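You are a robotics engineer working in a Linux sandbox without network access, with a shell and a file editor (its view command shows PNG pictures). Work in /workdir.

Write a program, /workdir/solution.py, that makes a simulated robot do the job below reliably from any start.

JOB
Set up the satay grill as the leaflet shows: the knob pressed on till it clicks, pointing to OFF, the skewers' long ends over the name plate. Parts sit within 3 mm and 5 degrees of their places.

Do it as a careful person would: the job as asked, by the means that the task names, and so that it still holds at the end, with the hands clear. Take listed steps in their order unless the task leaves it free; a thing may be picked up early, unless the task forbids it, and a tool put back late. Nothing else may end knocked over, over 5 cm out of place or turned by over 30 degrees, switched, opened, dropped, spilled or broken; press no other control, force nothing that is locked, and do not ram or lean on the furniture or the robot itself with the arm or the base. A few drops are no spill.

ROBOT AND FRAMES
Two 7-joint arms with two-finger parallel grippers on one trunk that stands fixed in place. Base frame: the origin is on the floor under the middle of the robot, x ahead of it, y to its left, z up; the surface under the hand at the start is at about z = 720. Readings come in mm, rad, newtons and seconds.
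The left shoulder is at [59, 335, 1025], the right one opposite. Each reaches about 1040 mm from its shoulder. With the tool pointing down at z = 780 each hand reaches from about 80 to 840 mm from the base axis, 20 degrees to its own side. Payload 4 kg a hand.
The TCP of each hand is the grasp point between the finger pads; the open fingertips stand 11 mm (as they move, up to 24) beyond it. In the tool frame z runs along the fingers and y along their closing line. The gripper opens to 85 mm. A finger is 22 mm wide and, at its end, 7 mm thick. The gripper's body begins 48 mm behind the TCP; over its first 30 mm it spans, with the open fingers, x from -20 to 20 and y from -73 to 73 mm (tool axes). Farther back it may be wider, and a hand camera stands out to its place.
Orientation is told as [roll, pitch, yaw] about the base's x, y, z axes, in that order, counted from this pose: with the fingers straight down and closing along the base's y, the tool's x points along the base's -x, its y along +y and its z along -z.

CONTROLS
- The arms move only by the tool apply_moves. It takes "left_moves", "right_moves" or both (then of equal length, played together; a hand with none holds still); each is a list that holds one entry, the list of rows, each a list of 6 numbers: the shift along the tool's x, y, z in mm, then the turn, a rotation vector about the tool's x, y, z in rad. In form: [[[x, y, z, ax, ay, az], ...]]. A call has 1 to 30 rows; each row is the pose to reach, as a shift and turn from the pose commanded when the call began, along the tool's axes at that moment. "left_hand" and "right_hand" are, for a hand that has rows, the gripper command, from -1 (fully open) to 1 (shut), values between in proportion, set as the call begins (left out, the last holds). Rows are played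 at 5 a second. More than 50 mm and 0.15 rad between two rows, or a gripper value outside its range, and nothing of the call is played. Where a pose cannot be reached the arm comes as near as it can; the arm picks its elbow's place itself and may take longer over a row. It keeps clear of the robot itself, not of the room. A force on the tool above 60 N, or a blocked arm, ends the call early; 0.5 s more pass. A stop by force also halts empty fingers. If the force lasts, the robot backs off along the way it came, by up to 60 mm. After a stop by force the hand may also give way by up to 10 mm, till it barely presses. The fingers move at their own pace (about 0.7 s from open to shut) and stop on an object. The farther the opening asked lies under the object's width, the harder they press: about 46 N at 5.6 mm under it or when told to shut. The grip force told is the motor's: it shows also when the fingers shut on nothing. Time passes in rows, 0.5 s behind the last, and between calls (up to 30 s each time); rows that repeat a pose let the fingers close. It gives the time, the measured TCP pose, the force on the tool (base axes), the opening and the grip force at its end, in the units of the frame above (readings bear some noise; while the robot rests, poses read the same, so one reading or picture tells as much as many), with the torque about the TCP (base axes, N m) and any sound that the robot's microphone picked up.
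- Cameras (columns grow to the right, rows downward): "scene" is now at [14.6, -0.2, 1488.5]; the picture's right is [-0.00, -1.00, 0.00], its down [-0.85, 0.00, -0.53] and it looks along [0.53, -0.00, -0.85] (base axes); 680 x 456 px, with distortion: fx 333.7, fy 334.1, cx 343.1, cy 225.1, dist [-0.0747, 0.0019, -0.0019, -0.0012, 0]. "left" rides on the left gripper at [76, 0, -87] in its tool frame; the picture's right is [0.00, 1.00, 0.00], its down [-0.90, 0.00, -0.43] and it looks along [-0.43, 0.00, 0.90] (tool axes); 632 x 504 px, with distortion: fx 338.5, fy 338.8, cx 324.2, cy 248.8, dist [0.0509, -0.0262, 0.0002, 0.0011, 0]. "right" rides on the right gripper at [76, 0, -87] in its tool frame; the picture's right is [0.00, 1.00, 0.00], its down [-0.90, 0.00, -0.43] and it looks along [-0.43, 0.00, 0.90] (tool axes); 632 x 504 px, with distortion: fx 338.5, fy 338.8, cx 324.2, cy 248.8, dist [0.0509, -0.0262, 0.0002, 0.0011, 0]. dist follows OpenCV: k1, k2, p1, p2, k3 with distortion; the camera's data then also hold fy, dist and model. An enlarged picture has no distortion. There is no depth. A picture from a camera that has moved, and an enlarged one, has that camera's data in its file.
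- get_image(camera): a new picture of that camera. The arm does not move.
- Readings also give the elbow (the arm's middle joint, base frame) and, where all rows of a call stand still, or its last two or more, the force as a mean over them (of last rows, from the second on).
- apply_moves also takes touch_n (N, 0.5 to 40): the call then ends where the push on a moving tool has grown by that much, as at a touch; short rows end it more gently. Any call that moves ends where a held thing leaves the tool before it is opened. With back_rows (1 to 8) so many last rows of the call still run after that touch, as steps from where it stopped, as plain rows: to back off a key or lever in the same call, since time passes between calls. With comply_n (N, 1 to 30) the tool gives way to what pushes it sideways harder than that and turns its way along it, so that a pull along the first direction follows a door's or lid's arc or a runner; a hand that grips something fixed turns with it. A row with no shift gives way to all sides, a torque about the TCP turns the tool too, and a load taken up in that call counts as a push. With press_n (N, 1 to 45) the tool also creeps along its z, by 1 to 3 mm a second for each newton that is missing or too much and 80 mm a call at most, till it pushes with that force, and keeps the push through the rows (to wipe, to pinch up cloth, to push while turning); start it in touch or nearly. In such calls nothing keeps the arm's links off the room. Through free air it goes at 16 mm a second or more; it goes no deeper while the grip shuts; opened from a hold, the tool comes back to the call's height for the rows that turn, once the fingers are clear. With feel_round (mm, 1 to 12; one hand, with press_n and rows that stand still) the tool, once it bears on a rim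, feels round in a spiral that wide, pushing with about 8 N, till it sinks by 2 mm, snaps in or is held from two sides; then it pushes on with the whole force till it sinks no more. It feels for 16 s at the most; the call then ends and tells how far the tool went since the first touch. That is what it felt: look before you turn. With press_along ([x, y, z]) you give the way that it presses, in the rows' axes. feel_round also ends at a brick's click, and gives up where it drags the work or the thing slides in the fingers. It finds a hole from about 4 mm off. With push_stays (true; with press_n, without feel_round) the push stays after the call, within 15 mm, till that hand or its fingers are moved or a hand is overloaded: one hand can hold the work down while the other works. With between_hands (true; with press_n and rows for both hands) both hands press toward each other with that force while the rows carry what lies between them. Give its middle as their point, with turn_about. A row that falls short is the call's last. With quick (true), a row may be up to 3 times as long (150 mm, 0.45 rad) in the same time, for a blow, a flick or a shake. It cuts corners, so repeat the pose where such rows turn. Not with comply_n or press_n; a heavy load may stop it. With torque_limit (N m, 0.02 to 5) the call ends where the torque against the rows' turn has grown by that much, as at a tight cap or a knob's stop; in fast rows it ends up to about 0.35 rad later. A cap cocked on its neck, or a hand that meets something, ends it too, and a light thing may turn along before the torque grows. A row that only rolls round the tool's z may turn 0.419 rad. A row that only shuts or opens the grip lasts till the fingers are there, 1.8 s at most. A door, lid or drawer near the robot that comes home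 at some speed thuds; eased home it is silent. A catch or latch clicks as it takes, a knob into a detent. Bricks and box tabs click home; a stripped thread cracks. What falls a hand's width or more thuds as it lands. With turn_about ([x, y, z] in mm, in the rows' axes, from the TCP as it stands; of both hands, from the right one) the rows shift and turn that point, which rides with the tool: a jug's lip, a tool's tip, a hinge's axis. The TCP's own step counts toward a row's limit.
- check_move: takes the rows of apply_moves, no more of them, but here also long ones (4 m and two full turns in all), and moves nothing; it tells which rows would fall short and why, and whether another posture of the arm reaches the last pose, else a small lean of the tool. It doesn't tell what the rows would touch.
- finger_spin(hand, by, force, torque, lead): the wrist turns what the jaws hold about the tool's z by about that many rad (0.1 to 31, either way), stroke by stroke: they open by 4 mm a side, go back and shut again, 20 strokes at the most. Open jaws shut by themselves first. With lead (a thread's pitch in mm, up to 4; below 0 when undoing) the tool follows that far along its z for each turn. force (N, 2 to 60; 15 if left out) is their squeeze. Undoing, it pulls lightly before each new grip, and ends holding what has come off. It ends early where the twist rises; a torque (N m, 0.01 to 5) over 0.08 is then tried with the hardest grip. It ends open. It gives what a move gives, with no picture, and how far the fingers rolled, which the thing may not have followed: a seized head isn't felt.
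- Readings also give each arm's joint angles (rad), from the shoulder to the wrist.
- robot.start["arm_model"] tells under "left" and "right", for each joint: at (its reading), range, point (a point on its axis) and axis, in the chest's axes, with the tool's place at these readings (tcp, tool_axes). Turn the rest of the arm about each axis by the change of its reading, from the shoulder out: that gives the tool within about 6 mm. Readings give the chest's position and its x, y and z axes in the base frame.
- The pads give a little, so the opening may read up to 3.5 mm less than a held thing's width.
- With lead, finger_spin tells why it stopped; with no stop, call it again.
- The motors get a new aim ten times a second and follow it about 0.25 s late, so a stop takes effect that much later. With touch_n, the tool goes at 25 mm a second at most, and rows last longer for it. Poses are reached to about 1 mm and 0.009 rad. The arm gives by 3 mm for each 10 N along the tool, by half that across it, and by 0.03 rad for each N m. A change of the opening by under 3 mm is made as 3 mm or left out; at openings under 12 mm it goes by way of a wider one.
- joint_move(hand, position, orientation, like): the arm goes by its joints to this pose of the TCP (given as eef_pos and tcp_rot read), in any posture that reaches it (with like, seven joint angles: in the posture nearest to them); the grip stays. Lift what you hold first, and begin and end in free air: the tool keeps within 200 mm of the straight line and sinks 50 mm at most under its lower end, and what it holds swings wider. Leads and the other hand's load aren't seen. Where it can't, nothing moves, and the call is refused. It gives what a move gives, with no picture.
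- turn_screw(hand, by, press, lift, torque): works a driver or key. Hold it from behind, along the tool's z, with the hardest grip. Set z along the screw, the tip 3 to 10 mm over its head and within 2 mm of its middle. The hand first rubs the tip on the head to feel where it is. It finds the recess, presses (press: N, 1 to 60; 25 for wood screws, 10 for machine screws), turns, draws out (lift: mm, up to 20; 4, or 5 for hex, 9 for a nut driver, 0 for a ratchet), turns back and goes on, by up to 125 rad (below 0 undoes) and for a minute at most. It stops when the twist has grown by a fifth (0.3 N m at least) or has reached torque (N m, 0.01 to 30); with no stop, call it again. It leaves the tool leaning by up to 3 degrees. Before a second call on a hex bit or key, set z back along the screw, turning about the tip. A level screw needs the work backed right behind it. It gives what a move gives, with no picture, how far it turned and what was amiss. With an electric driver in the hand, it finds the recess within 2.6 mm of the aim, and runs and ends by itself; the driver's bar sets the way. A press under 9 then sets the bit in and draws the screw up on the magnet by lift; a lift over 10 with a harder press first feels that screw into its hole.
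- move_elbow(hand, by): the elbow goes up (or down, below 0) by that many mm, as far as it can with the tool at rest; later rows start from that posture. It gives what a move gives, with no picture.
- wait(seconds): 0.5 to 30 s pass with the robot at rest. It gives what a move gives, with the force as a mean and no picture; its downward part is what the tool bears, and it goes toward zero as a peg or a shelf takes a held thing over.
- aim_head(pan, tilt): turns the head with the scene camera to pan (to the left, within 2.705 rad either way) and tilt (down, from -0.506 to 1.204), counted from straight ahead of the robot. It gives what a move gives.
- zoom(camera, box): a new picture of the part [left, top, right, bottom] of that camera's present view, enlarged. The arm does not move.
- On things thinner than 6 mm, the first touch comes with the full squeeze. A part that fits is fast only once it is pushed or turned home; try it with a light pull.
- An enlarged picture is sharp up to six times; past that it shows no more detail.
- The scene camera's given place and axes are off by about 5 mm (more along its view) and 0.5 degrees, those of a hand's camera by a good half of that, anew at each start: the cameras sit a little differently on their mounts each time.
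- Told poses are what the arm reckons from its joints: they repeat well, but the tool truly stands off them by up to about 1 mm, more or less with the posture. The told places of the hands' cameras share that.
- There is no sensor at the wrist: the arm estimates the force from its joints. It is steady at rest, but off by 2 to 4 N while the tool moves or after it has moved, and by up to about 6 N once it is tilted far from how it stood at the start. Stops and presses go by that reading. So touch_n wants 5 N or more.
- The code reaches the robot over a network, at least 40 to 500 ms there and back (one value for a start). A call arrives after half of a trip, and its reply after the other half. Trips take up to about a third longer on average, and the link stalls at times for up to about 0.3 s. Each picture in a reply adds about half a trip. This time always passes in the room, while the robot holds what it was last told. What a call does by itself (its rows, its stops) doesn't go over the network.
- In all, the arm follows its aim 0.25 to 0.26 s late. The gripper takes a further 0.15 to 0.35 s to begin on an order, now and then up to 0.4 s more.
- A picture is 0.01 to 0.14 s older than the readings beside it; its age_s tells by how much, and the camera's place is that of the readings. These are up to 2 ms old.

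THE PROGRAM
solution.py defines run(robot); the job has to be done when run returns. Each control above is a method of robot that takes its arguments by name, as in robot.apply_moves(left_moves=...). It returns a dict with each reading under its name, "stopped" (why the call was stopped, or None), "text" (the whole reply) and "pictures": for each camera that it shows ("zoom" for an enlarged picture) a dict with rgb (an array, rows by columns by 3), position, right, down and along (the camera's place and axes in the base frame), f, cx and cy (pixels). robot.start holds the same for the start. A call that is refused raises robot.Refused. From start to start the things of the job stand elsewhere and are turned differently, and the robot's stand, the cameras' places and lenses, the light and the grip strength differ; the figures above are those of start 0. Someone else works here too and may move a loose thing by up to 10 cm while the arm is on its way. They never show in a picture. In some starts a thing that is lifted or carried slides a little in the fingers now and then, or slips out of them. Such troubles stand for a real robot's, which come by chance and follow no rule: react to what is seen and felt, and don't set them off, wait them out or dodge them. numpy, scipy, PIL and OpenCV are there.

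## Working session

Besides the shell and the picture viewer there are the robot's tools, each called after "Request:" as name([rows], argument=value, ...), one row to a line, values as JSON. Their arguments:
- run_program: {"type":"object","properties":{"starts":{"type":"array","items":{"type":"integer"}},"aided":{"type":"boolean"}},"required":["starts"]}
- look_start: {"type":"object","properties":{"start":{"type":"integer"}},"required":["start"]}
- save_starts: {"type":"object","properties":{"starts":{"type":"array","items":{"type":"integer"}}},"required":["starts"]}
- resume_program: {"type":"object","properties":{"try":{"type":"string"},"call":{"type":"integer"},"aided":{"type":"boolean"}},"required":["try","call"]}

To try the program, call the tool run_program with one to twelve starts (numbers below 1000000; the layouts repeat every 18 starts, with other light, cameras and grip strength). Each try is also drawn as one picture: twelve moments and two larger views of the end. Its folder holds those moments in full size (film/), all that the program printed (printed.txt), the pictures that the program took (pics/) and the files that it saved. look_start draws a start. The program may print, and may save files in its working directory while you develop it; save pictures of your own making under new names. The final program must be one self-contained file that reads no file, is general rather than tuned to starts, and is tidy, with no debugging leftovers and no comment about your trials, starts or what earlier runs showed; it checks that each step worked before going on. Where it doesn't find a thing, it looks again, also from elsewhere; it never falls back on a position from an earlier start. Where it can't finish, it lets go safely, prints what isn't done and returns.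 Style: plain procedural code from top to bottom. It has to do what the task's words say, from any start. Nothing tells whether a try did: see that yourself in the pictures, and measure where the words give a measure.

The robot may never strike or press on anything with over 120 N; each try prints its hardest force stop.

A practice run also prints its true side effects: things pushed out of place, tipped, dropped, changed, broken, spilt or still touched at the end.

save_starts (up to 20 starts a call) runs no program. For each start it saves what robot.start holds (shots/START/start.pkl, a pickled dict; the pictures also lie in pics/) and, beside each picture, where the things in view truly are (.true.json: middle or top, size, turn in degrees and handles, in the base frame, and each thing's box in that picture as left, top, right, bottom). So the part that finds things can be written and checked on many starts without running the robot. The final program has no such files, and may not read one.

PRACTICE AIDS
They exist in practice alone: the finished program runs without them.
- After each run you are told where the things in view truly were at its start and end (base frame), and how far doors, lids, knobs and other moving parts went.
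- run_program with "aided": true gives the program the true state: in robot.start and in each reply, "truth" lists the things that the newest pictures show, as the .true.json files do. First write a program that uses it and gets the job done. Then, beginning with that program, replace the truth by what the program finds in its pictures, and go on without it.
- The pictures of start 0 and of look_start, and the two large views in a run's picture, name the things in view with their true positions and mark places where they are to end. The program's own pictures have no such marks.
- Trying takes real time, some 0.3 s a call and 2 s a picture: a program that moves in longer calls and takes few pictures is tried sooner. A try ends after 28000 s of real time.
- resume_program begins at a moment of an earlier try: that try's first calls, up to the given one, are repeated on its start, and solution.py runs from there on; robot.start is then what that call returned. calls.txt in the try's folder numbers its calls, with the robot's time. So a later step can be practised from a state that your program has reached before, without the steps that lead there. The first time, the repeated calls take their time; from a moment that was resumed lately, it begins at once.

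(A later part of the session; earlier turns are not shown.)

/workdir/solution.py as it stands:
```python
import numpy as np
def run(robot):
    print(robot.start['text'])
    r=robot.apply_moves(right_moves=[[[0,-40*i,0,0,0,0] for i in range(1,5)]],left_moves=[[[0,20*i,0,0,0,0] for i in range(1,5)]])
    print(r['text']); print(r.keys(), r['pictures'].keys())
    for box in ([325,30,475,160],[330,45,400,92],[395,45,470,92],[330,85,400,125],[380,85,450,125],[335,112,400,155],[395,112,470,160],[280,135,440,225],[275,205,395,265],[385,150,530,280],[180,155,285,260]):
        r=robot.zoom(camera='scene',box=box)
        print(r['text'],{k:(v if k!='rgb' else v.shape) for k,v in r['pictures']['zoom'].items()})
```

```bash
cd /workdir; ls -R runs/002_start0 | head -70; head -30 runs/002_start0/printed.txt | cut -c1-300; cat runs/002_start0/calls.txt | cut -c1-200
cat > mont.py <<'E'
import sys
from PIL import Image
out,cols,scale=sys.argv[1],int(sys.argv[2]),float(sys.argv[3])
ims=[Image.open(f).convert('RGB') for f in sys.argv[4:]]
ims=[i.resize((int(i.width*scale),int(i.height*scale)),Image.LANCZOS) for i in ims]
w=max(i.width for i in ims);h=max(i.height for i in ims)
W=Image.new('RGB',(w*cols,h*((len(ims)+cols-1)//cols)))
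for k,i in enumerate(ims): W.paste(i,(w*(k%cols),h*(k//cols)))
W.save(out)
E
cat > tab.py <<'E'
import json,numpy as np,pickle
for s in range(18):
    L=[]
    for c in ('scene','left','right'):
        for t in json.load(open(f'shots/{s}/pics/000_{c}.true.json'))['things']:
            if not any(u['name']==t['name'] and u['centre']==t['centre'] for u in L): L.append(t)
    d=pickle.load(open(f'shots/{s}/start.pkl','rb'))
    g=[t for t in L if t['name']=='grill body'][0]
    a=np.radians(g['yaw']+90);R=np.array([[np.cos(a),np.sin(a)],[-np.sin(a),np.cos(a)]])
    out=[]
    for t in L:
        p=R@(np.array(t['centre'][:2])-g['centre'][:2])
        if t['name'] in('drip liner','flame tent','grill knob') or t['tilt']:
            out.append(f"{t['name'].split()[1]}({p[0]:.0f},{p[1]:.0f},{t['centre'][2]-g['centre'][2]+49:.0f} y{(t['yaw']-g['yaw']-90+180)%360-180:.0f} t{t['tilt']})")
    print(s,g['centre'],g['yaw'],len(L),' '.join(out))
E
python3 tab.py
```

```text
runs/002_start0:
calls.txt
film
film.png
pics
printed.txt
solution.py

runs/002_start0/film:
00_0s.png
01_0s.png
02_0s.png
03_5s.png
04_5s.png
05_5s.png
06_5s.png
07_5s.png
08_5s.png
09_7s.png
10_7s.png
11_7s.png

runs/002_start0/pics:
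000_left.json
000_left.png
000_right.json
000_right.png
000_scene.json
000_scene.png
002_zoom.json
002_zoom.png
003_zoom.json
003_zoom.png
004_zoom.json
004_zoom.png
005_zoom.json
005_zoom.png
006_zoom.json
006_zoom.png
007_zoom.json
007_zoom.png
008_zoom.json
008_zoom.png
009_zoom.json
009_zoom.png
011_zoom.json
011_zoom.png
012_zoom.json
012_zoom.png
013_zoom.json
013_zoom.png
t: 0.0
left_eef_pos: [423.4, 179.1, 1102.1]
left_tcp_rot: [0.0, 0.0, 0.002]
left_wrist_force: [0.0, 0.0, 0.0]
left_ft_torque: [0.0, 0.0, 0.0]
left_grip_width: 85.1
left_grasp_force: 0.1
left_joint angles: [-0.113, 0.251, -0.665, 1.445, 0.154, 1.499, 2.592]
left_elbow: [158.9, 348.1, 1433.0]
right_eef_pos: [427.2, -169.9, 1075.7]
right_tcp_rot: [0.0, 0.0, 0.0]
right_wrist_force: [0.0, 0.0, 0.0]
right_ft_torque: [0.0, 0.0, 0.0]
right_grip_width: 85.1
right_grasp_force: 0.0
right_joint angles: [-0.209, 0.318, -0.852, 1.496, 0.239, 1.436, 2.492]
right_elbow: [183.2, -363.9, 1426.0]
chest position: [-0.0, -0.0, 1024.9]
chest axes: [[1.0, 0.0, 0.0], [0.0, 1.0, 0.0], [0.0, 0.0, 1.0]]
head pan, tilt: [-0.002, 1.014]
t: 2.2
left_eef_pos: [423.5, 258.9, 1102.2]
left_tcp_rot: [0.0, 0.0, 0.002]
left_wrist_force: [0.2, -0.6, 2.0]
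left_ft_torque: [0.05, 0.08, 0.02]
left_grip_width: 85.1
left_grasp_force: 0.1
left_joint angles: [-0.312, 0.18, -0.613, 1.515, 0.103, 1.48, 2.84]
left_elbow: [126.0, 358.0, 1439.0]
right_eef_pos: [427.1, -329.5, 1075.6]
1 2.2 s apply_moves
2 2.5 s zoom
3 2.9 s zoom
4 3.3 s zoom
5 3.7 s zoom
6 4.1 s zoom
7 4.6 s zoom
8 5.0 s zoom
9 5.4 s zoom
10 5.8 s zoom
11 6.2 s zoom
12 6.6 s zoom
0 [585.0, -44.0, 784.0] -90.0 16 liner(-4,-398,9 y168 t0) tent(-185,-227,16 y77 t8) tent(-50,-257,16 y0 t0) tent(60,-257,16 y0 t0) knob(-229,-99,7 y113 t38)
1 [685.0, -144.0, 784.0] -90.0 16 liner(-79,-411,9 y-176 t0) tent(-160,-257,16 y0 t0) tent(-50,-257,16 y0 t0) tent(60,-257,16 y0 t0) knob(-206,-149,14 y145 t0)
2 [635.0, -144.0, 784.0] -90.0 16 liner(-50,-381,9 y0 t0) tent(-187,-231,16 y5 t0) tent(-50,-257,16 y0 t0) tent(60,-257,16 y0 t0) knob(92,-361,14 y151 t0)
3 [585.0, -44.0, 784.0] -90.0 16 liner(-96,-381,9 y-3 t0) tent(-160,-257,16 y0 t0) tent(-50,-257,16 y0 t0) tent(68,-369,16 y164 t0) knob(-141,-112,14 y165 t0)
4 [585.0, -44.0, 784.0] -90.0 16 liner(-67,-409,9 y-170 t0) tent(-160,-257,16 y0 t0) tent(-50,-257,16 y0 t0) tent(60,-257,16 y0 t0) knob(-160,-163,14 y-4 t0)
5 [585.0, -44.0, 784.0] -90.0 16 liner(-50,-381,9 y0 t0) tent(-160,-257,16 y0 t0) tent(-50,-257,16 y0 t0) tent(60,-257,16 y0 t0) knob(-213,-141,14 y-168 t0)Traceback (most recent call last):
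  File "/workdir/tab.py", line 8, in <module>
    g=[t for t in L if t['name']=='grill body'][0]
      ~~~~~~~~~~~~~~~~~~~~~~~~~~~~~~~~~~~~~~~~~^^^
IndexError: list index out of range
```

```bash
cd /workdir; cat shots/6/pics/000_scene.true.json | cut -c1-1500; echo; p=runs/002_start0/pics; python3 mont.py pics/m.png 2 1 $p/003_zoom.png $p/004_zoom.png $p/005_zoom.png $p/006_zoom.png $p/007_zoom.png $p/008_zoom.png;  python3 mont.py pics/m2.png 2 1 $p/009_zoom.png $p/011_zoom.png $p/012_zoom.png $p/013_zoom.png
```

```text
{"time_s": 0.0, "things": [{"name": "drip liner", "centre": [612.0, -443.0, 744.0], "size": [198.0, 78.0, 19.0], "yaw": -173.0, "tilt": 0, "foot_top_z": [735.0, 754.0], "box": [478, 198, 539, 264]}, {"name": "burner tube", "centre": [489.0, 30.0, 756.0], "size": [248.0, 19.0, 22.0], "yaw": -90.0, "tilt": 0, "foot_top_z": [745.0, 767.0], "box": [263, 269, 375, 283]}, {"name": "flame tent", "centre": [525.0, -301.0, 751.0], "size": [76.0, 108.0, 32.0], "yaw": 0.0, "tilt": 0, "foot_top_z": [735.0, 767.0], "box": [434, 245, 487, 277]}, {"name": "flame tent", "centre": [635.0, -269.0, 751.0], "size": [76.0, 108.0, 32.0], "yaw": -89.0, "tilt": 0, "foot_top_z": [735.0, 767.0], "box": [421, 210, 457, 244]}, {"name": "flame tent", "centre": [745.0, -301.0, 751.0], "size": [76.0, 108.0, 32.0], "yaw": 0.0, "tilt": 0, "foot_top_z": [735.0, 767.0], "box": [419, 180, 464, 206]}, {"name": "notched rail", "centre": [576.0, 20.0, 748.0], "size": [262.0, 13.0, 26.0], "yaw": -90.0, "tilt": 0, "foot_top_z": [735.0, 761.0], "box": [268, 241, 378, 255]}, {"name": "notched rail", "centre": [533.0, 20.0, 748.0], "size": [262.0, 13.0, 26.0], "yaw": -90.0, "tilt": 0, "foot_top_z": [735.0, 761.0], "box": [267, 256, 380, 271]}, {"name": "satay skewer", "centre": [510.0, 300.0,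 748.0], "size": [18.0, 191.0, 18.0], "yaw": 0.0, "tilt": 0, "foot_top_z": [739.0, 757.0], "box": [161, 272, 243, 282]}, {"name": "satay skewer", "centre": [560.0, 300.0, 748.0], "size": [18.0, 191.0, 18.0], "yaw": 0.0, "tilt": 0, 
```

View /workdir/pics/m.png

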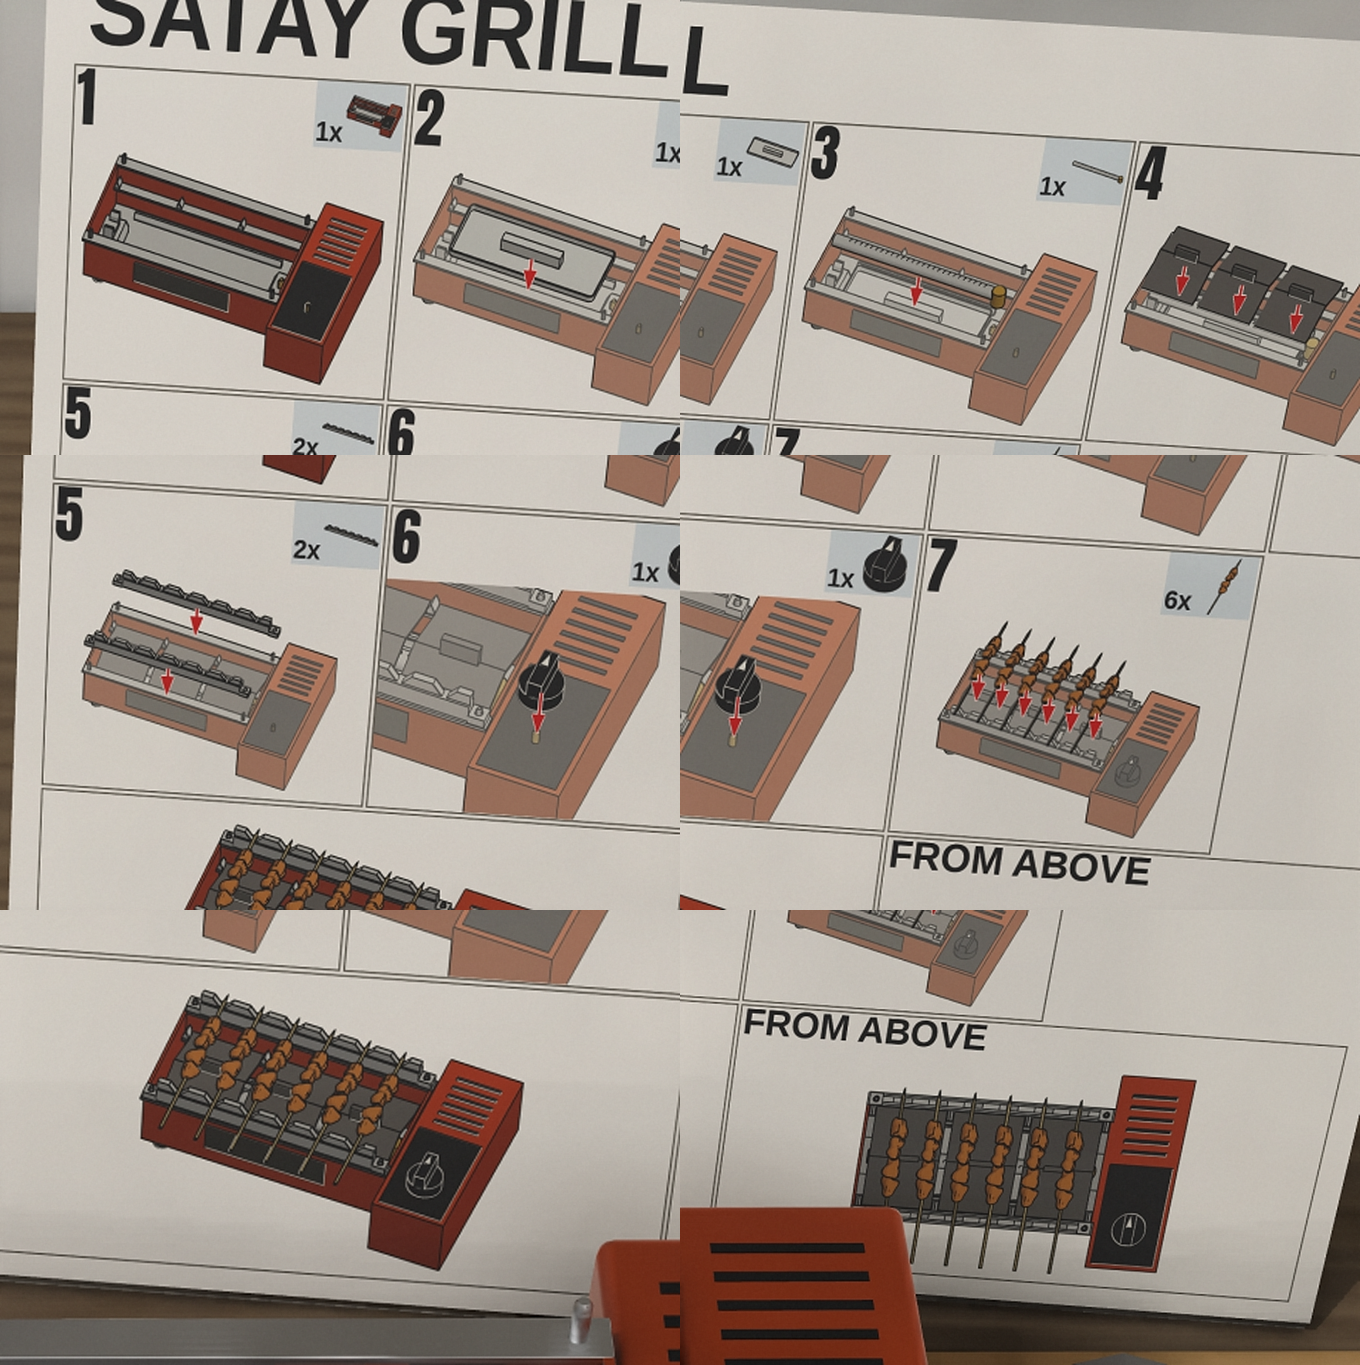

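View /workdir/pics/m2.png

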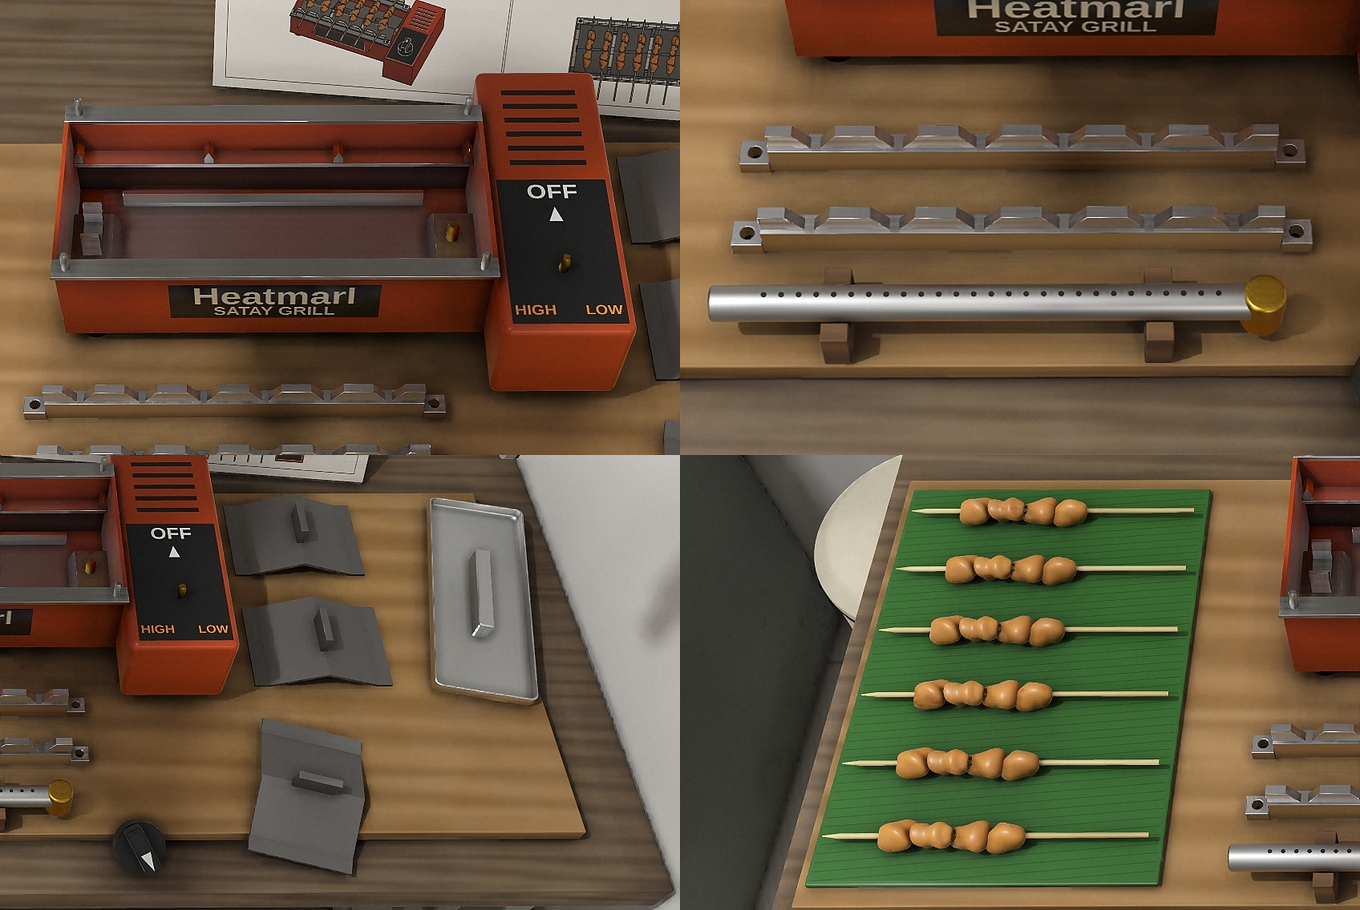

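```bash
cd /workdir; cat > tab.py <<'E'
import json,numpy as np,pickle
for s in range(18):
    L=[]
    for c in ('scene','left','right'):
        for t in json.load(open(f'shots/{s}/pics/000_{c}.true.json'))['things']:
            if not any(u['name']==t['name'] and u['centre']==t['centre'] for u in L): L.append(t)
    d=pickle.load(open(f'shots/{s}/start.pkl','rb'))
    b=[t for t in L if t['name']=='burner tube'][0]
    g=dict(centre=[b['centre'][0]+196,b['centre'][1]-74,b['centre'][2]+28],yaw=b['yaw'])
    a=np.radians(g['yaw']+90);R=np.array([[np.cos(a),np.sin(a)],[-np.sin(a),np.cos(a)]])
    out=[]
    for t in L:
        p=R@(np.array(t['centre'][:2])-g['centre'][:2])
        if t['name'] in('drip liner','flame tent','grill knob','grill body') or t['tilt']:
            out.append(f"{t['name'].split()[1]}({p[0]:.0f},{p[1]:.0f},{t['centre'][2]-g['centre'][2]+49:.0f} y{(t['yaw']-g['yaw']-90+180)%360-180:.0f} t{t['tilt']})")
    print(s,g['centre'],g['yaw'],len(L),' '.join(out))
print(set(t['name'] for t in L))
for s in range(18):
    d=pickle.load(open(f'shots/{s}/start.pkl','rb'))
    print(s,d['left_eef_pos'],d['right_eef_pos'],d['chest position'],d['head pan, tilt'],[ (round(p['f']),p['rgb'].shape[:2]) for p in d['pictures'].values()],d['pictures']['scene']['position'])
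E
python3 tab.py
```

```text
0 [585.0, -44.0, 784.0] -90.0 16 liner(-4,-398,9 y168 t0) tent(-185,-227,16 y77 t8) tent(-50,-257,16 y0 t0) tent(60,-257,16 y0 t0) knob(-229,-99,7 y113 t38) body(0,0,49 y-90 t0)
1 [685.0, -144.0, 784.0] -90.0 16 liner(-79,-411,9 y-176 t0) tent(-160,-257,16 y0 t0) tent(-50,-257,16 y0 t0) tent(60,-257,16 y0 t0) knob(-206,-149,14 y145 t0) body(0,0,49 y-90 t0)
2 [635.0, -144.0, 784.0] -90.0 16 liner(-50,-381,9 y0 t0) tent(-187,-231,16 y5 t0) tent(-50,-257,16 y0 t0) tent(60,-257,16 y0 t0) knob(92,-361,14 y151 t0) body(0,0,49 y-90 t0)
3 [585.0, -44.0, 784.0] -90.0 16 liner(-96,-381,9 y-3 t0) tent(-160,-257,16 y0 t0) tent(-50,-257,16 y0 t0) tent(68,-369,16 y164 t0) knob(-141,-112,14 y165 t0) body(0,0,49 y-90 t0)
4 [585.0, -44.0, 784.0] -90.0 16 liner(-67,-409,9 y-170 t0) tent(-160,-257,16 y0 t0) tent(-50,-257,16 y0 t0) tent(60,-257,16 y0 t0) knob(-160,-163,14 y-4 t0) body(0,0,49 y-90 t0)
5 [585.0, -44.0, 784.0] -90.0 16 liner(-50,-381,9 y0 t0) tent(-160,-257,16 y0 t0) tent(-50,-257,16 y0 t0) tent(60,-257,16 y0 t0) knob(-213,-141,14 y-168 t0) body(0,0,49 y-90 t0)
6 [685.0, -44.0, 784.0] -90.0 16 liner(-73,-399,9 y-173 t0) tent(-160,-257,16 y0 t0) tent(-50,-225,16 y-89 t0) tent(60,-257,16 y0 t0) knob(-185,-113,14 y-21 t0)
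7 [635.0, -44.0, 784.0] -90.0 16 liner(-50,-381,9 y0 t0) tent(-160,-257,16 y0 t0) tent(-50,-257,16 y0 t0) tent(60,-257,16 y0 t0) knob(-229,-152,7 y-87 t39) body(0,0,49 y-90 t0)
8 [535.0, -44.0, 784.0] -90.0 16 liner(-50,-381,9 y0 t0) tent(-160,-257,16 y0 t0) tent(-50,-257,16 y0 t0) tent(60,-257,16 y0 t0) knob(-143,-146,14 y-102 t0) body(0,0,49 y-90 t0)
9 [535.0, -94.0, 784.0] -90.0 16 liner(-45,-422,9 y-9 t0) tent(-187,-262,16 y130 t0) tent(-50,-257,16 y0 t0) tent(60,-257,16 y0 t0) knob(-203,-100,14 y26 t0)
10 [635.0, -144.0, 784.0] -90.0 16 liner(-50,-381,9 y0 t0) tent(-169,-268,16 y-62 t0) tent(-50,-257,16 y0 t0) tent(60,-257,16 y0 t0) knob(-190,-110,14 y66 t0) body(0,0,49 y-90 t0)
11 [585.0, -44.0, 784.0] -90.0 16 liner(-98,-403,9 y170 t0) tent(-160,-257,16 y0 t0) tent(-50,-257,16 y0 t0) tent(60,-257,16 y0 t0) knob(-212,-169,14 y102 t0) body(0,0,49 y-90 t0)
12 [635.0, -44.0, 784.0] -90.0 16 liner(-81,-401,9 y-157 t0) tent(-160,-257,16 y0 t0) tent(-50,-257,16 y0 t0) tent(83,-253,16 y-175 t0) knob(-142,-122,14 y104 t0) body(0,0,49 y-90 t0)
13 [685.0, -44.0, 784.0] -90.0 16 liner(-81,-398,9 y169 t0) tent(-179,-259,16 y-66 t0) tent(-50,-257,16 y0 t0) tent(60,-257,16 y0 t0) knob(-197,-132,14 y-113 t0) body(0,0,49 y-90 t0)
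14 [535.0, -44.0, 784.0] -90.0 16 liner(-23,-432,8 y7 t16) tent(-160,-257,16 y0 t0) tent(-50,-257,16 y0 t0) tent(60,-257,16 y0 t0) knob(-205,-129,14 y159 t0) body(0,0,49 y-90 t0)
15 [535.0, -44.0, 784.0] -90.0 16 liner(-50,-381,9 y0 t0) tent(-160,-257,16 y0 t0) tent(-50,-257,16 y0 t0) tent(60,-257,16 y0 t0) knob(-154,-115,14 y171 t0) body(0,0,49 y-90 t0)
16 [585.0, -44.0, 784.0] -90.0 16 liner(-50,-381,9 y0 t0) tent(-160,-257,16 y0 t0) tent(-50,-257,16 y0 t0) tent(60,-257,16 y0 t0) knob(-175,-107,14 y-57 t0) body(0,0,49 y-90 t0)
17 [685.0, -44.0, 784.0] -90.0 16 liner(-50,-381,9 y0 t0) tent(-185,-229,16 y-162 t0) tent(-50,-257,16 y0 t0) tent(60,-257,16 y0 t0) knob(-211,-119,14 y-97 t0) body(0,0,49 y-90 t0)
{'flame tent', 'grill body', 'grill board', 'grill knob', 'notched rail', 'burner tube', 'drip liner', 'satay skewer'}
0 [423.4, 179.1, 1102.1] [427.2, -169.9, 1075.7] [-0.0, -0.0, 1024.9] [-0.002, 1.014] [(334, (456, 680)), (338, (504, 632)), (338, (504, 632))] [ 1.4600e+01 -2.0000e-01  1.4885e+03]
1 [374.2, 39.5, 1060.6] [465.0, -281.0, 1022.3] [0.1, 0.1, 1024.6] [-0.145, 0.885] [(334, (456, 680)), (338, (504, 632)), (338, (504, 632))] [  21.8  -11.4 1498.3]
2 [540.1, 57.5, 1085.5] [439.4, -320.0, 1071.4] [0.1, -0.2, 1024.8] [-0.208, 0.941] [(346, (456, 680)), (338, (504, 632)), (338, (504, 632))] [  17.7  -15.6 1494. ]
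3 [433.1, 154.2, 1116.9] [491.0, -233.1, 1030.0] [0.1, 0.2, 1024.9] [-0.07, 0.965] [(380, (456, 680)), (338, (504, 632)), (338, (504, 632))] [  17.7   -5.2 1492.1]
4 [436.1, 145.5, 1056.9] [427.3, -170.0, 1057.6] [0.0, -0.1, 1024.8] [-0.051, 0.972] [(373, (456, 680)), (338, (504, 632)), (338, (504, 632))] [  17.3   -3.7 1491.6]
5 [442.8, 125.3, 1045.9] [506.5, -198.1, 1047.9] [-0.0, 0.0, 1024.7] [-0.08, 0.96] [(357, (456, 680)), (338, (504, 632)), (338, (504, 632))] [  17.8   -5.9 1492.5]
6 [443.5, 121.6, 1058.9] [431.4, -158.6, 1111.1] [0.0, -0.1, 1024.9] [-0.049, 0.887] [(395, (456, 680)), (338, (504, 632)), (338, (504, 632))] [  22.5   -3.9 1498.1]
7 [428.2, 168.1, 1117.6] [429.9, -162.3, 1109.6] [-0.2, 0.0, 1024.8] [-0.08, 0.991] [(394, (456, 680)), (338, (504, 632)), (338, (504, 632))] [  15.9   -5.8 1490.2]
8 [506.6, 196.4, 1019.2] [400.6, -224.6, 1101.8] [0.1, -0.0, 1024.8] [-0.113, 1.009] [(366, (456, 680)), (338, (504, 632)), (338, (504, 632))] [  14.5   -8.1 1489. ]
9 [449.6, 96.3, 1030.1] [393.6, -238.8, 1112.3] [-0.1, 0.0, 1024.8] [-0.23, 1.012] [(384, (456, 680)), (338, (504, 632)), (338, (504, 632))] [  12.9  -16.1 1488.7]
10 [453.6, 79.3, 1053.7] [453.9, -299.4, 1054.6] [-0.1, 0.0, 1024.9] [-0.162, 0.937] [(376, (456, 680)), (338, (504, 632)), (338, (504, 632))] [  18.5  -12.2 1494.2]
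11 [423.6, 178.1, 1080.0] [484.8, -245.0, 1025.4] [0.0, 0.0, 1024.7] [-0.054, 0.988] [(340, (456, 680)), (338, (504, 632)), (338, (504, 632))] [  16.3   -4.  1490.5]
12 [431.3, 159.3, 1058.4] [488.4, -239.0, 1012.2] [-0.0, -0.2, 1024.7] [0.002, 0.794] [(392, (456, 680)), (338, (504, 632)), (338, (504, 632))] [2.7500e+01 1.0000e-01 1.5056e+03]
13 [502.1, 208.1, 1020.9] [472.7, -267.4, 1026.9] [-0.2, 0.1, 1024.8] [-0.056, 0.899] [(368, (456, 680)), (338, (504, 632)), (338, (504, 632))] [  21.7   -4.3 1497.1]
14 [511.2, 184.5, 1021.1] [499.7, -213.0, 1033.6] [-0.2, -0.1, 1024.8] [-0.15, 1.066] [(403, (456, 680)), (338, (504, 632)), (338, (504, 632))] [  10.3  -10.  1485. ]
15 [418.9, 189.7, 1098.8] [489.2, -237.2, 1065.3] [0.0, 0.1, 1024.8] [-0.061, 1.023] [(328, (456, 680)), (338, (504, 632)), (338, (504, 632))] [  13.9   -4.3 1488. ]
16 [507.3, 195.0, 1044.5] [495.1, -224.9, 1061.0] [0.2, -0.0, 1024.7] [-0.147, 0.941] [(380, (456, 680)), (338, (504, 632)), (338, (504, 632))] [  18.5  -11.1 1494. ]
17 [436.0, 147.4, 1063.9] [502.1, -207.3, 1012.0] [0.1, 0.0, 1024.8] [-0.003, 0.899] [(329, (456, 680)), (338, (504, 632)), (338, (504, 632))] [ 2.1800e+01 -2.0000e-01  1.4971e+03]
```

Request:
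look_start(start=2)

```text
t: 0.0
left_eef_pos: [540.1, 57.5, 1085.5]
left_tcp_rot: [0.0, 0.0, -0.002]
left_wrist_force: [0.0, 0.0, 0.0]
left_ft_torque: [0.0, 0.0, 0.0]
left_grip_width: 85.0
left_grasp_force: 0.0
left_joint angles: [0.391, 0.621, -0.283, 0.885, 0.164, 1.653, 2.532]
left_elbow: [286.9, 242.1, 1368.0]
right_eef_pos: [439.4, -320.0, 1071.4]
right_tcp_rot: [0.0, 0.0, -0.002]
right_wrist_force: [0.0, 0.0, 0.0]
right_ft_torque: [0.0, 0.0, 0.0]
right_grip_width: 85.0
right_grasp_force: 0.1
right_joint angles: [-0.897, 0.604, -1.574, 1.562, 0.606, 1.58, 2.468]
right_elbow: [196.9, -520.2, 1375.0]
chest position: [0.1, -0.2, 1024.8]
chest axes: [[1.0, -0.0004, 0.0], [0.0004, 1.0, 0.0], [0.0, 0.0, 1.0]]
head pan, tilt: [-0.208, 0.941]
pictures: runs/003_start2/pics/000_scene.png, runs/003_start2/pics/000_right.png, runs/003_start2/pics/000_left.png
```

View /workdir/runs/002_start0/film.png

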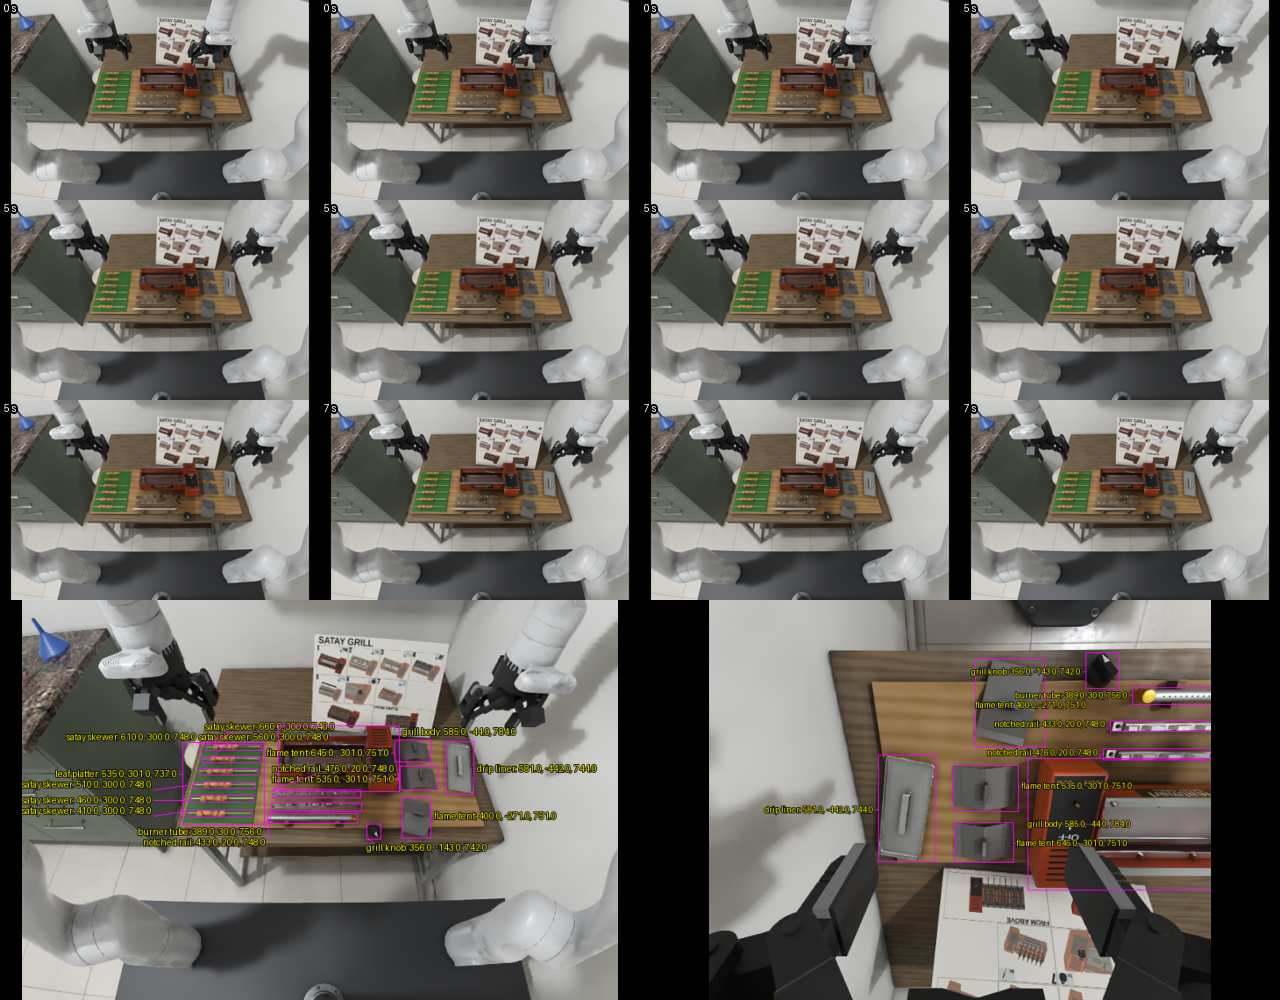

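```bash
mkdir -p /workdir/dev; cd /workdir; cat > dev/base.py <<'E'
import numpy as np, pickle
from scipy.spatial.transform import Rotation as Rot
R0=np.diag([-1.,1,-1])
ST={}
LOG=[]
def rz(a): return Rot.from_rotvec([0,0,np.radians(a)]).as_matrix()
def rx(a): return Rot.from_rotvec([np.radians(a),0,0]).as_matrix()
def ry(a): return Rot.from_rotvec([0,np.radians(a),0]).as_matrix()
def note(r):
    ST.update({k:v for k,v in r.items() if k not in('pictures',)})
    return r
def pose(h):
    return np.array(ST[h+'_eef_pos'],float), Rot.from_euler('xyz',ST[h+'_tcp_rot']).as_matrix()@R0
def yaw_of(h):
    y=np.degrees(ST[h+'_tcp_rot'][2])
    return y
def move(robot,h,p,R=None,step=40,grip=None,hold=1,**kw):
    p=np.array(p,float)
    for it in range(4):
        p0,Ra=pose(h)
        Rb=Ra if R is None else R
        d=Ra.T@(p-p0); w=Rot.from_matrix(Ra.T@Rb).as_rotvec()
        n=int(max(1,np.ceil(np.linalg.norm(d)/step),np.ceil(np.linalg.norm(w)/0.14)))
        rows=[[*(d*i/n),*(w*i/n)] for i in range(1,n+1)]
        rows=(rows+[rows[-1]]*hold)[:30]
        a={h+'_moves':[[[float(x) for x in r] for r in rows]]}
        if grip is not None: a[h+'_hand']=float(grip)
        r=note(robot.apply_moves(**a,**kw))
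        if n<=30 or r['stopped']: break
    e=pose(h)[0]-p
    if r['stopped'] or np.linalg.norm(e)>2: print('MOVE',h,p.round(1),'err',e.round(1),r['stopped'],r['text'][:0])
    return r
def gcmd(w): return 1-2*w/85
def snap(robot,cam,box=None,tag=''):
    r=robot.zoom(camera=cam,box=[int(b) for b in box]) if box is not None else robot.get_image(camera=cam)
    p=dict(r['pictures']['zoom' if box is not None else cam]); p['cam']=cam; p['tag']=tag; p['st']={k:v for k,v in ST.items() if k not in('text','arm_model','truth')}
    p['truth']=r.get('truth')
    LOG.append(p); return p
def look_pose(target,dist,yaw,tilt,roll=0):
    "tool pose whose camera looks at target; tilt = lean of the optical axis from vertical"
    R=rz(yaw)@rx(roll)@ry(25.5-tilt)@R0
    al=R@np.array([-0.4305,0,0.9026])
    c=np.array(target)-dist*al
    return c-R@np.array([76,0,-87.]),R
def zbox(cam_pic,P,half):
    d=np.array(P)-cam_pic['position']
    u=cam_pic['f']*(d@cam_pic['right'])/(d@cam_pic['along'])+cam_pic['cx'];v=cam_pic['f']*(d@cam_pic['down'])/(d@cam_pic['along'])+cam_pic['cy']
    return [max(0,u-half),max(0,v-half*.8),min(632,u+half),min(504,v+half*.8)]
def save(): pickle.dump(LOG,open('log.pkl','wb'))
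E
cat > dev/g1.py <<'E'
def run(robot):
    note(robot.start)
    move(robot,'left',[380,400,1100])
    G=np.array([585,-10,790.])
    def view(t,dist,yaw,tilt,roll=0,zs=(),tag=''):
        p,R=look_pose(t,dist,yaw,tilt,roll)
        move(robot,'right',p,R)
        print(tag,p.round(),ST['right_joint angles'],ST['right_elbow'])
        a=snap(robot,'right',tag=tag)
        for P,h in zs: snap(robot,'right',zbox(a,P,h),tag=tag+'z')
    view([585,-44,790],330,0,25,zs=[([585,100,770],70),([585,-120,770],70),([555,-180,833],55)],tag='g0')
    view([585,-44,790],300,0,40,zs=[([600,90,780],80),([600,-110,780],80)],tag='g1')
    view([585,-44,790],300,0,5,zs=[([585,90,780],90),([585,-110,780],90)],tag='g2')
    view([585,-44,790],300,-45,20,tag='g3')
    view([585,-44,790],300,-90,5,zs=[([585,70,780],100),([585,-130,780],100)],tag='g4')
    view([585,-100,790],280,-90,35,zs=[([585,-120,770],70),([555,-180,833],55)],tag='g5')
    view([555,-180,833],220,-90,25,zs=[([555,-180,833],55)],tag='g6')
    view([555,-44,790],340,-135,20,tag='g7')
    view([555,-44,790],340,-180,10,zs=[([545,90,780],80),([545,-110,780],80)],tag='g8')
    view([555,-44,790],340,-225,20,tag='g9')
    view([585,0,790],300,-270,30,zs=[([585,100,770],70)],tag='g10')
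    view([430,20,750],300,-270,20,zs=[([430,110,750],90),([430,-60,750],90)],tag='r0')
    view([430,20,750],260,-180,20,zs=[([430,110,750],100),([430,-70,750],100)],tag='r1')
    view([430,20,750],260,-90,25,zs=[([430,110,750],100),([430,-70,750],100)],tag='r2')
    view([430,20,750],260,0,45,zs=[([430,110,750],100),([430,-70,750],100)],tag='r3')
    view([430,20,750],260,0,5,zs=[([430,110,750],100),([430,-70,750],100)],tag='r4')
    view([380,-200,750],240,0,20,zs=[([356,-143,745],60),([400,-271,750],110)],tag='k0')
    view([380,-200,750],240,-90,25,zs=[([356,-143,745],60),([400,-271,750],110)],tag='k1')
    view([560,-360,750],280,-90,25,zs=[([535,-301,750],100),([581,-442,745],130)],tag='t0')
    view([560,-360,750],280,0,45,zs=[([535,-301,750],100),([581,-442,745],130)],tag='t1')
    view([560,-360,750],280,0,5,zs=[([535,-301,750],100),([581,-442,745],130)],tag='t2')
    move(robot,'right',[400,-300,1050],R0)
    for w in (85,60,40,30,20,10,0):
        move(robot,'right',[400,-300,1050],R0,grip=gcmd(w),hold=6); print(w,ST['right_grip_width'])
        snap(robot,'right',tag=f'w{w}')
    for yaw,tilt in((0,5),(0,45),(90,25),(180,20)):
        p,R=look_pose([490,300,748],250,yaw,tilt)
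        move(robot,'left',p,R);a=snap(robot,'left',tag=f's{yaw}');snap(robot,'left',zbox(a,[490,300,748],150),tag=f's{yaw}z')
    save()
E
cat dev/base.py dev/g1.py > solution.py
```

```text
(no output)
```

Request:
run_program(starts=[0], aided=true)

```text
start 0: the program ran to its end; ended at 111 s after 105 calls; force stops 0; side effects: none; picture: runs/004_start0/film.png
truly, at the start (base frame, mm): drip liner middle [581.0, -442.0, 744.0], turned 168.0 degrees; burner tube middle [389.0, 30.0, 756.0], turned -90.0 degrees; flame tent middle [400.0, -271.0, 751.0], turned 77.0 degrees; flame tent middle [535.0, -301.0, 751.0], turned 0.0 degrees; flame tent middle [645.0, -301.0, 751.0], turned 0.0 degrees; notched rail middle [476.0, 20.0, 748.0], turned -90.0 degrees; notched rail middle [433.0, 20.0, 748.0], turned -90.0 degrees; satay skewer middle [410.0, 300.0, 748.0], turned 0.0 degrees; satay skewer middle [460.0, 300.0, 748.0], turned 0.0 degrees; satay skewer middle [510.0, 300.0, 748.0], turned 0.0 degrees; satay skewer middle [560.0, 300.0, 748.0], turned 0.0 degrees; satay skewer middle [610.0, 300.0, 748.0], turned 0.0 degrees; satay skewer middle [660.0, 300.0, 748.0], turned 0.0 degrees; grill knob middle [356.0, -143.0, 742.0], turned 113.0 degrees; grill body middle [585.0, -44.0, 784.0], turned -90.0 degrees; grill board middle [535.0, -30.0, 739.0], turned -90.0 degrees
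truly, at the end (base frame, mm): drip liner middle [581.0, -442.0, 744.0], turned 168.0 degrees; burner tube middle [389.0, 30.0, 756.0], turned -90.0 degrees; flame tent middle [400.0, -271.0, 751.0], turned 77.0 degrees; flame tent middle [535.0, -301.0, 751.0], turned 0.0 degrees; flame tent middle [645.0, -301.0, 751.0], turned 0.0 degrees; notched rail middle [476.0, 20.0, 748.0], turned -90.0 degrees; notched rail middle [433.0, 20.0, 748.0], turned -90.0 degrees; satay skewer middle [410.0, 300.0, 748.0], turned 0.0 degrees; satay skewer middle [460.0, 300.0, 748.0], turned 0.0 degrees; satay skewer middle [510.0, 300.0, 748.0], turned 0.0 degrees; satay skewer middle [560.0, 300.0, 748.0], turned 0.0 degrees; satay skewer middle [610.0, 300.0, 748.0], turned 0.0 degrees; satay skewer middle [660.0, 300.0, 748.0], turned 0.0 degrees; grill knob middle [356.0, -143.0, 742.0], turned 113.0 degrees; leaf platter middle [535.0, 301.0, 737.0], turned -90.0 degrees; grill board middle [535.0, -30.0, 739.0], turned -90.0 degrees
g0 [ 521.  -44. 1001.] [0.197, 0.705, -0.737, 1.15, 0.449, 1.452, 2.278] [325.8, -283.7, 1348.0]
g1 [488. -44. 955.] [0.154, 0.569, -0.826, 1.628, 0.712, 1.035, 1.932] [282.0, -302.9, 1382.0]
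MOVE right [599.6 -44.  980.8] err [-9.9 -0.4 -2.6] None 
g2 [600. -44. 981.] [0.349, 1.148, -0.761, 0.272, 0.529, 2.044, 2.539] [421.1, -206.1, 1201.1]
g3 [560. -19. 978.] [0.257, 0.82, -0.613, 0.956, 0.337, 1.478, 1.613] [356.9, -259.0, 1313.9]
g4 [585. -59. 981.] [0.007, 0.703, -0.572, 1.227, 0.038, 1.138, 1.131] [329.0, -335.2, 1347.9]
g5 [585. -29. 946.] [0.476, 0.899, -0.311, 0.822, 0.365, 1.562, 0.852] [354.1, -183.8, 1289.2]
g6 [ 555. -162.  945.] [0.084, 0.62, -0.407, 1.382, 0.246, 1.18, 1.058] [301.8, -316.1, 1369.2]
g7 [ 590.   -9. 1016.] [0.442, 0.738, -0.218, 0.89, 0.127, 1.438, 0.178] [317.9, -214.1, 1336.9]
g8 [ 564.  -44. 1021.] [0.604, 0.503, 0.014, 1.307, 0.161, 1.108, -0.651] [229.9, -218.8, 1393.0]
g9 [ 590.  -79. 1016.] [0.567, 0.679, 0.175, 0.988, -0.019, 1.45, -1.215] [286.1, -191.9, 1351.8]
g10 [585. -67. 969.] [0.564, 0.7, 0.283, 1.11, -0.26, 1.332, -1.862] [293.0, -188.9, 1345.0]
r0 [430. -15. 938.] [0.946, 0.564, 0.328, 1.47, -0.108, 1.197, -2.185] [196.8, -150.0, 1379.0]
r1 [452.  20. 900.] [0.721, 0.597, -0.07, 1.524, 0.131, 0.956, -0.852] [240.9, -178.1, 1372.9]
r2 [430.  55. 898.] [0.504, 0.721, -0.529, 1.407, 0.379, 1.108, 0.483] [303.8, -202.2, 1342.8]
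r3 [347.  20. 877.] [0.579, 0.572, -0.719, 1.936, 0.956, 0.871, 1.267] [250.9, -213.1, 1380.9]
r4 [448.  20. 901.] [0.22, 1.051, -1.021, 1.08, 0.532, 1.571, 2.075] [415.9, -259.2, 1238.0]
k0 [ 365. -200.  882.] [-0.412, 0.654, -1.164, 2.012, 0.642, 1.03, 2.065] [286.9, -438.9, 1362.1]
k1 [ 380. -174.  880.] [-0.075, 0.44, -0.686, 2.032, 0.374, 0.792, 0.744] [234.0, -350.1, 1406.9]
t0 [ 560. -317.  916.] [-0.356, 0.658, -0.628, 1.501, 0.403, 1.115, 1.215] [296.0, -425.0, 1360.1]
MOVE right [ 462.7 -360.   891.4] err [4.5 3.  2.2] stopped in row 13 (right hand): the arm was blocked; the commanded pose is now the measured one 
t1 [ 463. -360.  891.] [-0.836, 0.456, -1.0, 2.168, 0.883, 0.543, 2.274] [174.9, -469.1, 1405.1]
MOVE right [ 576.3 -360.   920.8] err [-97.7  -0.1 -14.9] stopped in row 2 (right hand): the arm was blocked (upper arm on something outside); the commanded pose is now the measured one 
t2 [ 576. -360.  921.] [-0.791, 0.443, -0.967, 2.094, 0.787, 0.613, 2.379] [178.0, -461.1, 1407.2]
85 85.1
60 60.5
40 40.3
30 30.4
20 20.5
10 10.2
0 0.0
```

```bash
cd /workdir; ls runs/004_start0; cat > dev/show.py <<'E'
import pickle,sys,numpy as np
from PIL import Image,ImageDraw
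L=pickle.load(open(sys.argv[1]+'/log.pkl','rb'))
cols=int(sys.argv[2]);sc=float(sys.argv[3])
if len(sys.argv)==4: print([(i,p['tag']) for i,p in enumerate(L)]);sys.exit()
ims=[]
for i in map(int,sys.argv[4:]):
    im=Image.fromarray(L[i]['rgb']);im=im.resize((int(im.width*sc),int(im.height*sc)),Image.LANCZOS);ImageDraw.Draw(im).text((3,3),f"{i} {L[i]['tag']}",fill=(0,255,255));ims.append(im)
w=max(i.width for i in ims);h=max(i.height for i in ims)
W=Image.new('RGB',(w*cols,h*((len(ims)+cols-1)//cols)))
for k,i in enumerate(ims): W.paste(i,(w*(k%cols),h*(k//cols)))
W.save('/workdir/pics/m.png')
E
python3 dev/show.py runs/004_start0 1 1; python3 dev/show.py runs/004_start0 3 1 0 1 2 3 5 6 8 9 11
```

```text
calls.txt
film
film.png
log.pkl
pics
printed.txt
solution.py
[(0, 'g0'), (1, 'g0z'), (2, 'g0z'), (3, 'g0z'), (4, 'g1'), (5, 'g1z'), (6, 'g1z'), (7, 'g2'), (8, 'g2z'), (9, 'g2z'), (10, 'g3'), (11, 'g4'), (12, 'g4z'), (13, 'g4z'), (14, 'g5'), (15, 'g5z'), (16, 'g5z'), (17, 'g6'), (18, 'g6z'), (19, 'g7'), (20, 'g8'), (21, 'g8z'), (22, 'g8z'), (23, 'g9'), (24, 'g10'), (25, 'g10z'), (26, 'r0'), (27, 'r0z'), (28, 'r0z'), (29, 'r1'), (30, 'r1z'), (31, 'r1z'), (32, 'r2'), (33, 'r2z'), (34, 'r2z'), (35, 'r3'), (36, 'r3z'), (37, 'r3z'), (38, 'r4'), (39, 'r4z'), (40, 'r4z'), (41, 'k0'), (42, 'k0z'), (43, 'k0z'), (44, 'k1'), (45, 'k1z'), (46, 'k1z'), (47, 't0'), (48, 't0z'), (49, 't0z'), (50, 't1'), (51, 't1z'), (52, 't1z'), (53, 't2'), (54, 't2z'), (55, 't2z'), (56, 'w85'), (57, 'w60'), (58, 'w40'), (59, 'w30'), (60, 'w20'), (61, 'w10'), (62, 'w0'), (63, 's0'), (64, 's0z'), (65, 's0'), (66, 's0z'), (67, 's90'), (68, 's90z'), (69, 's180'), (70, 's180z')]
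```

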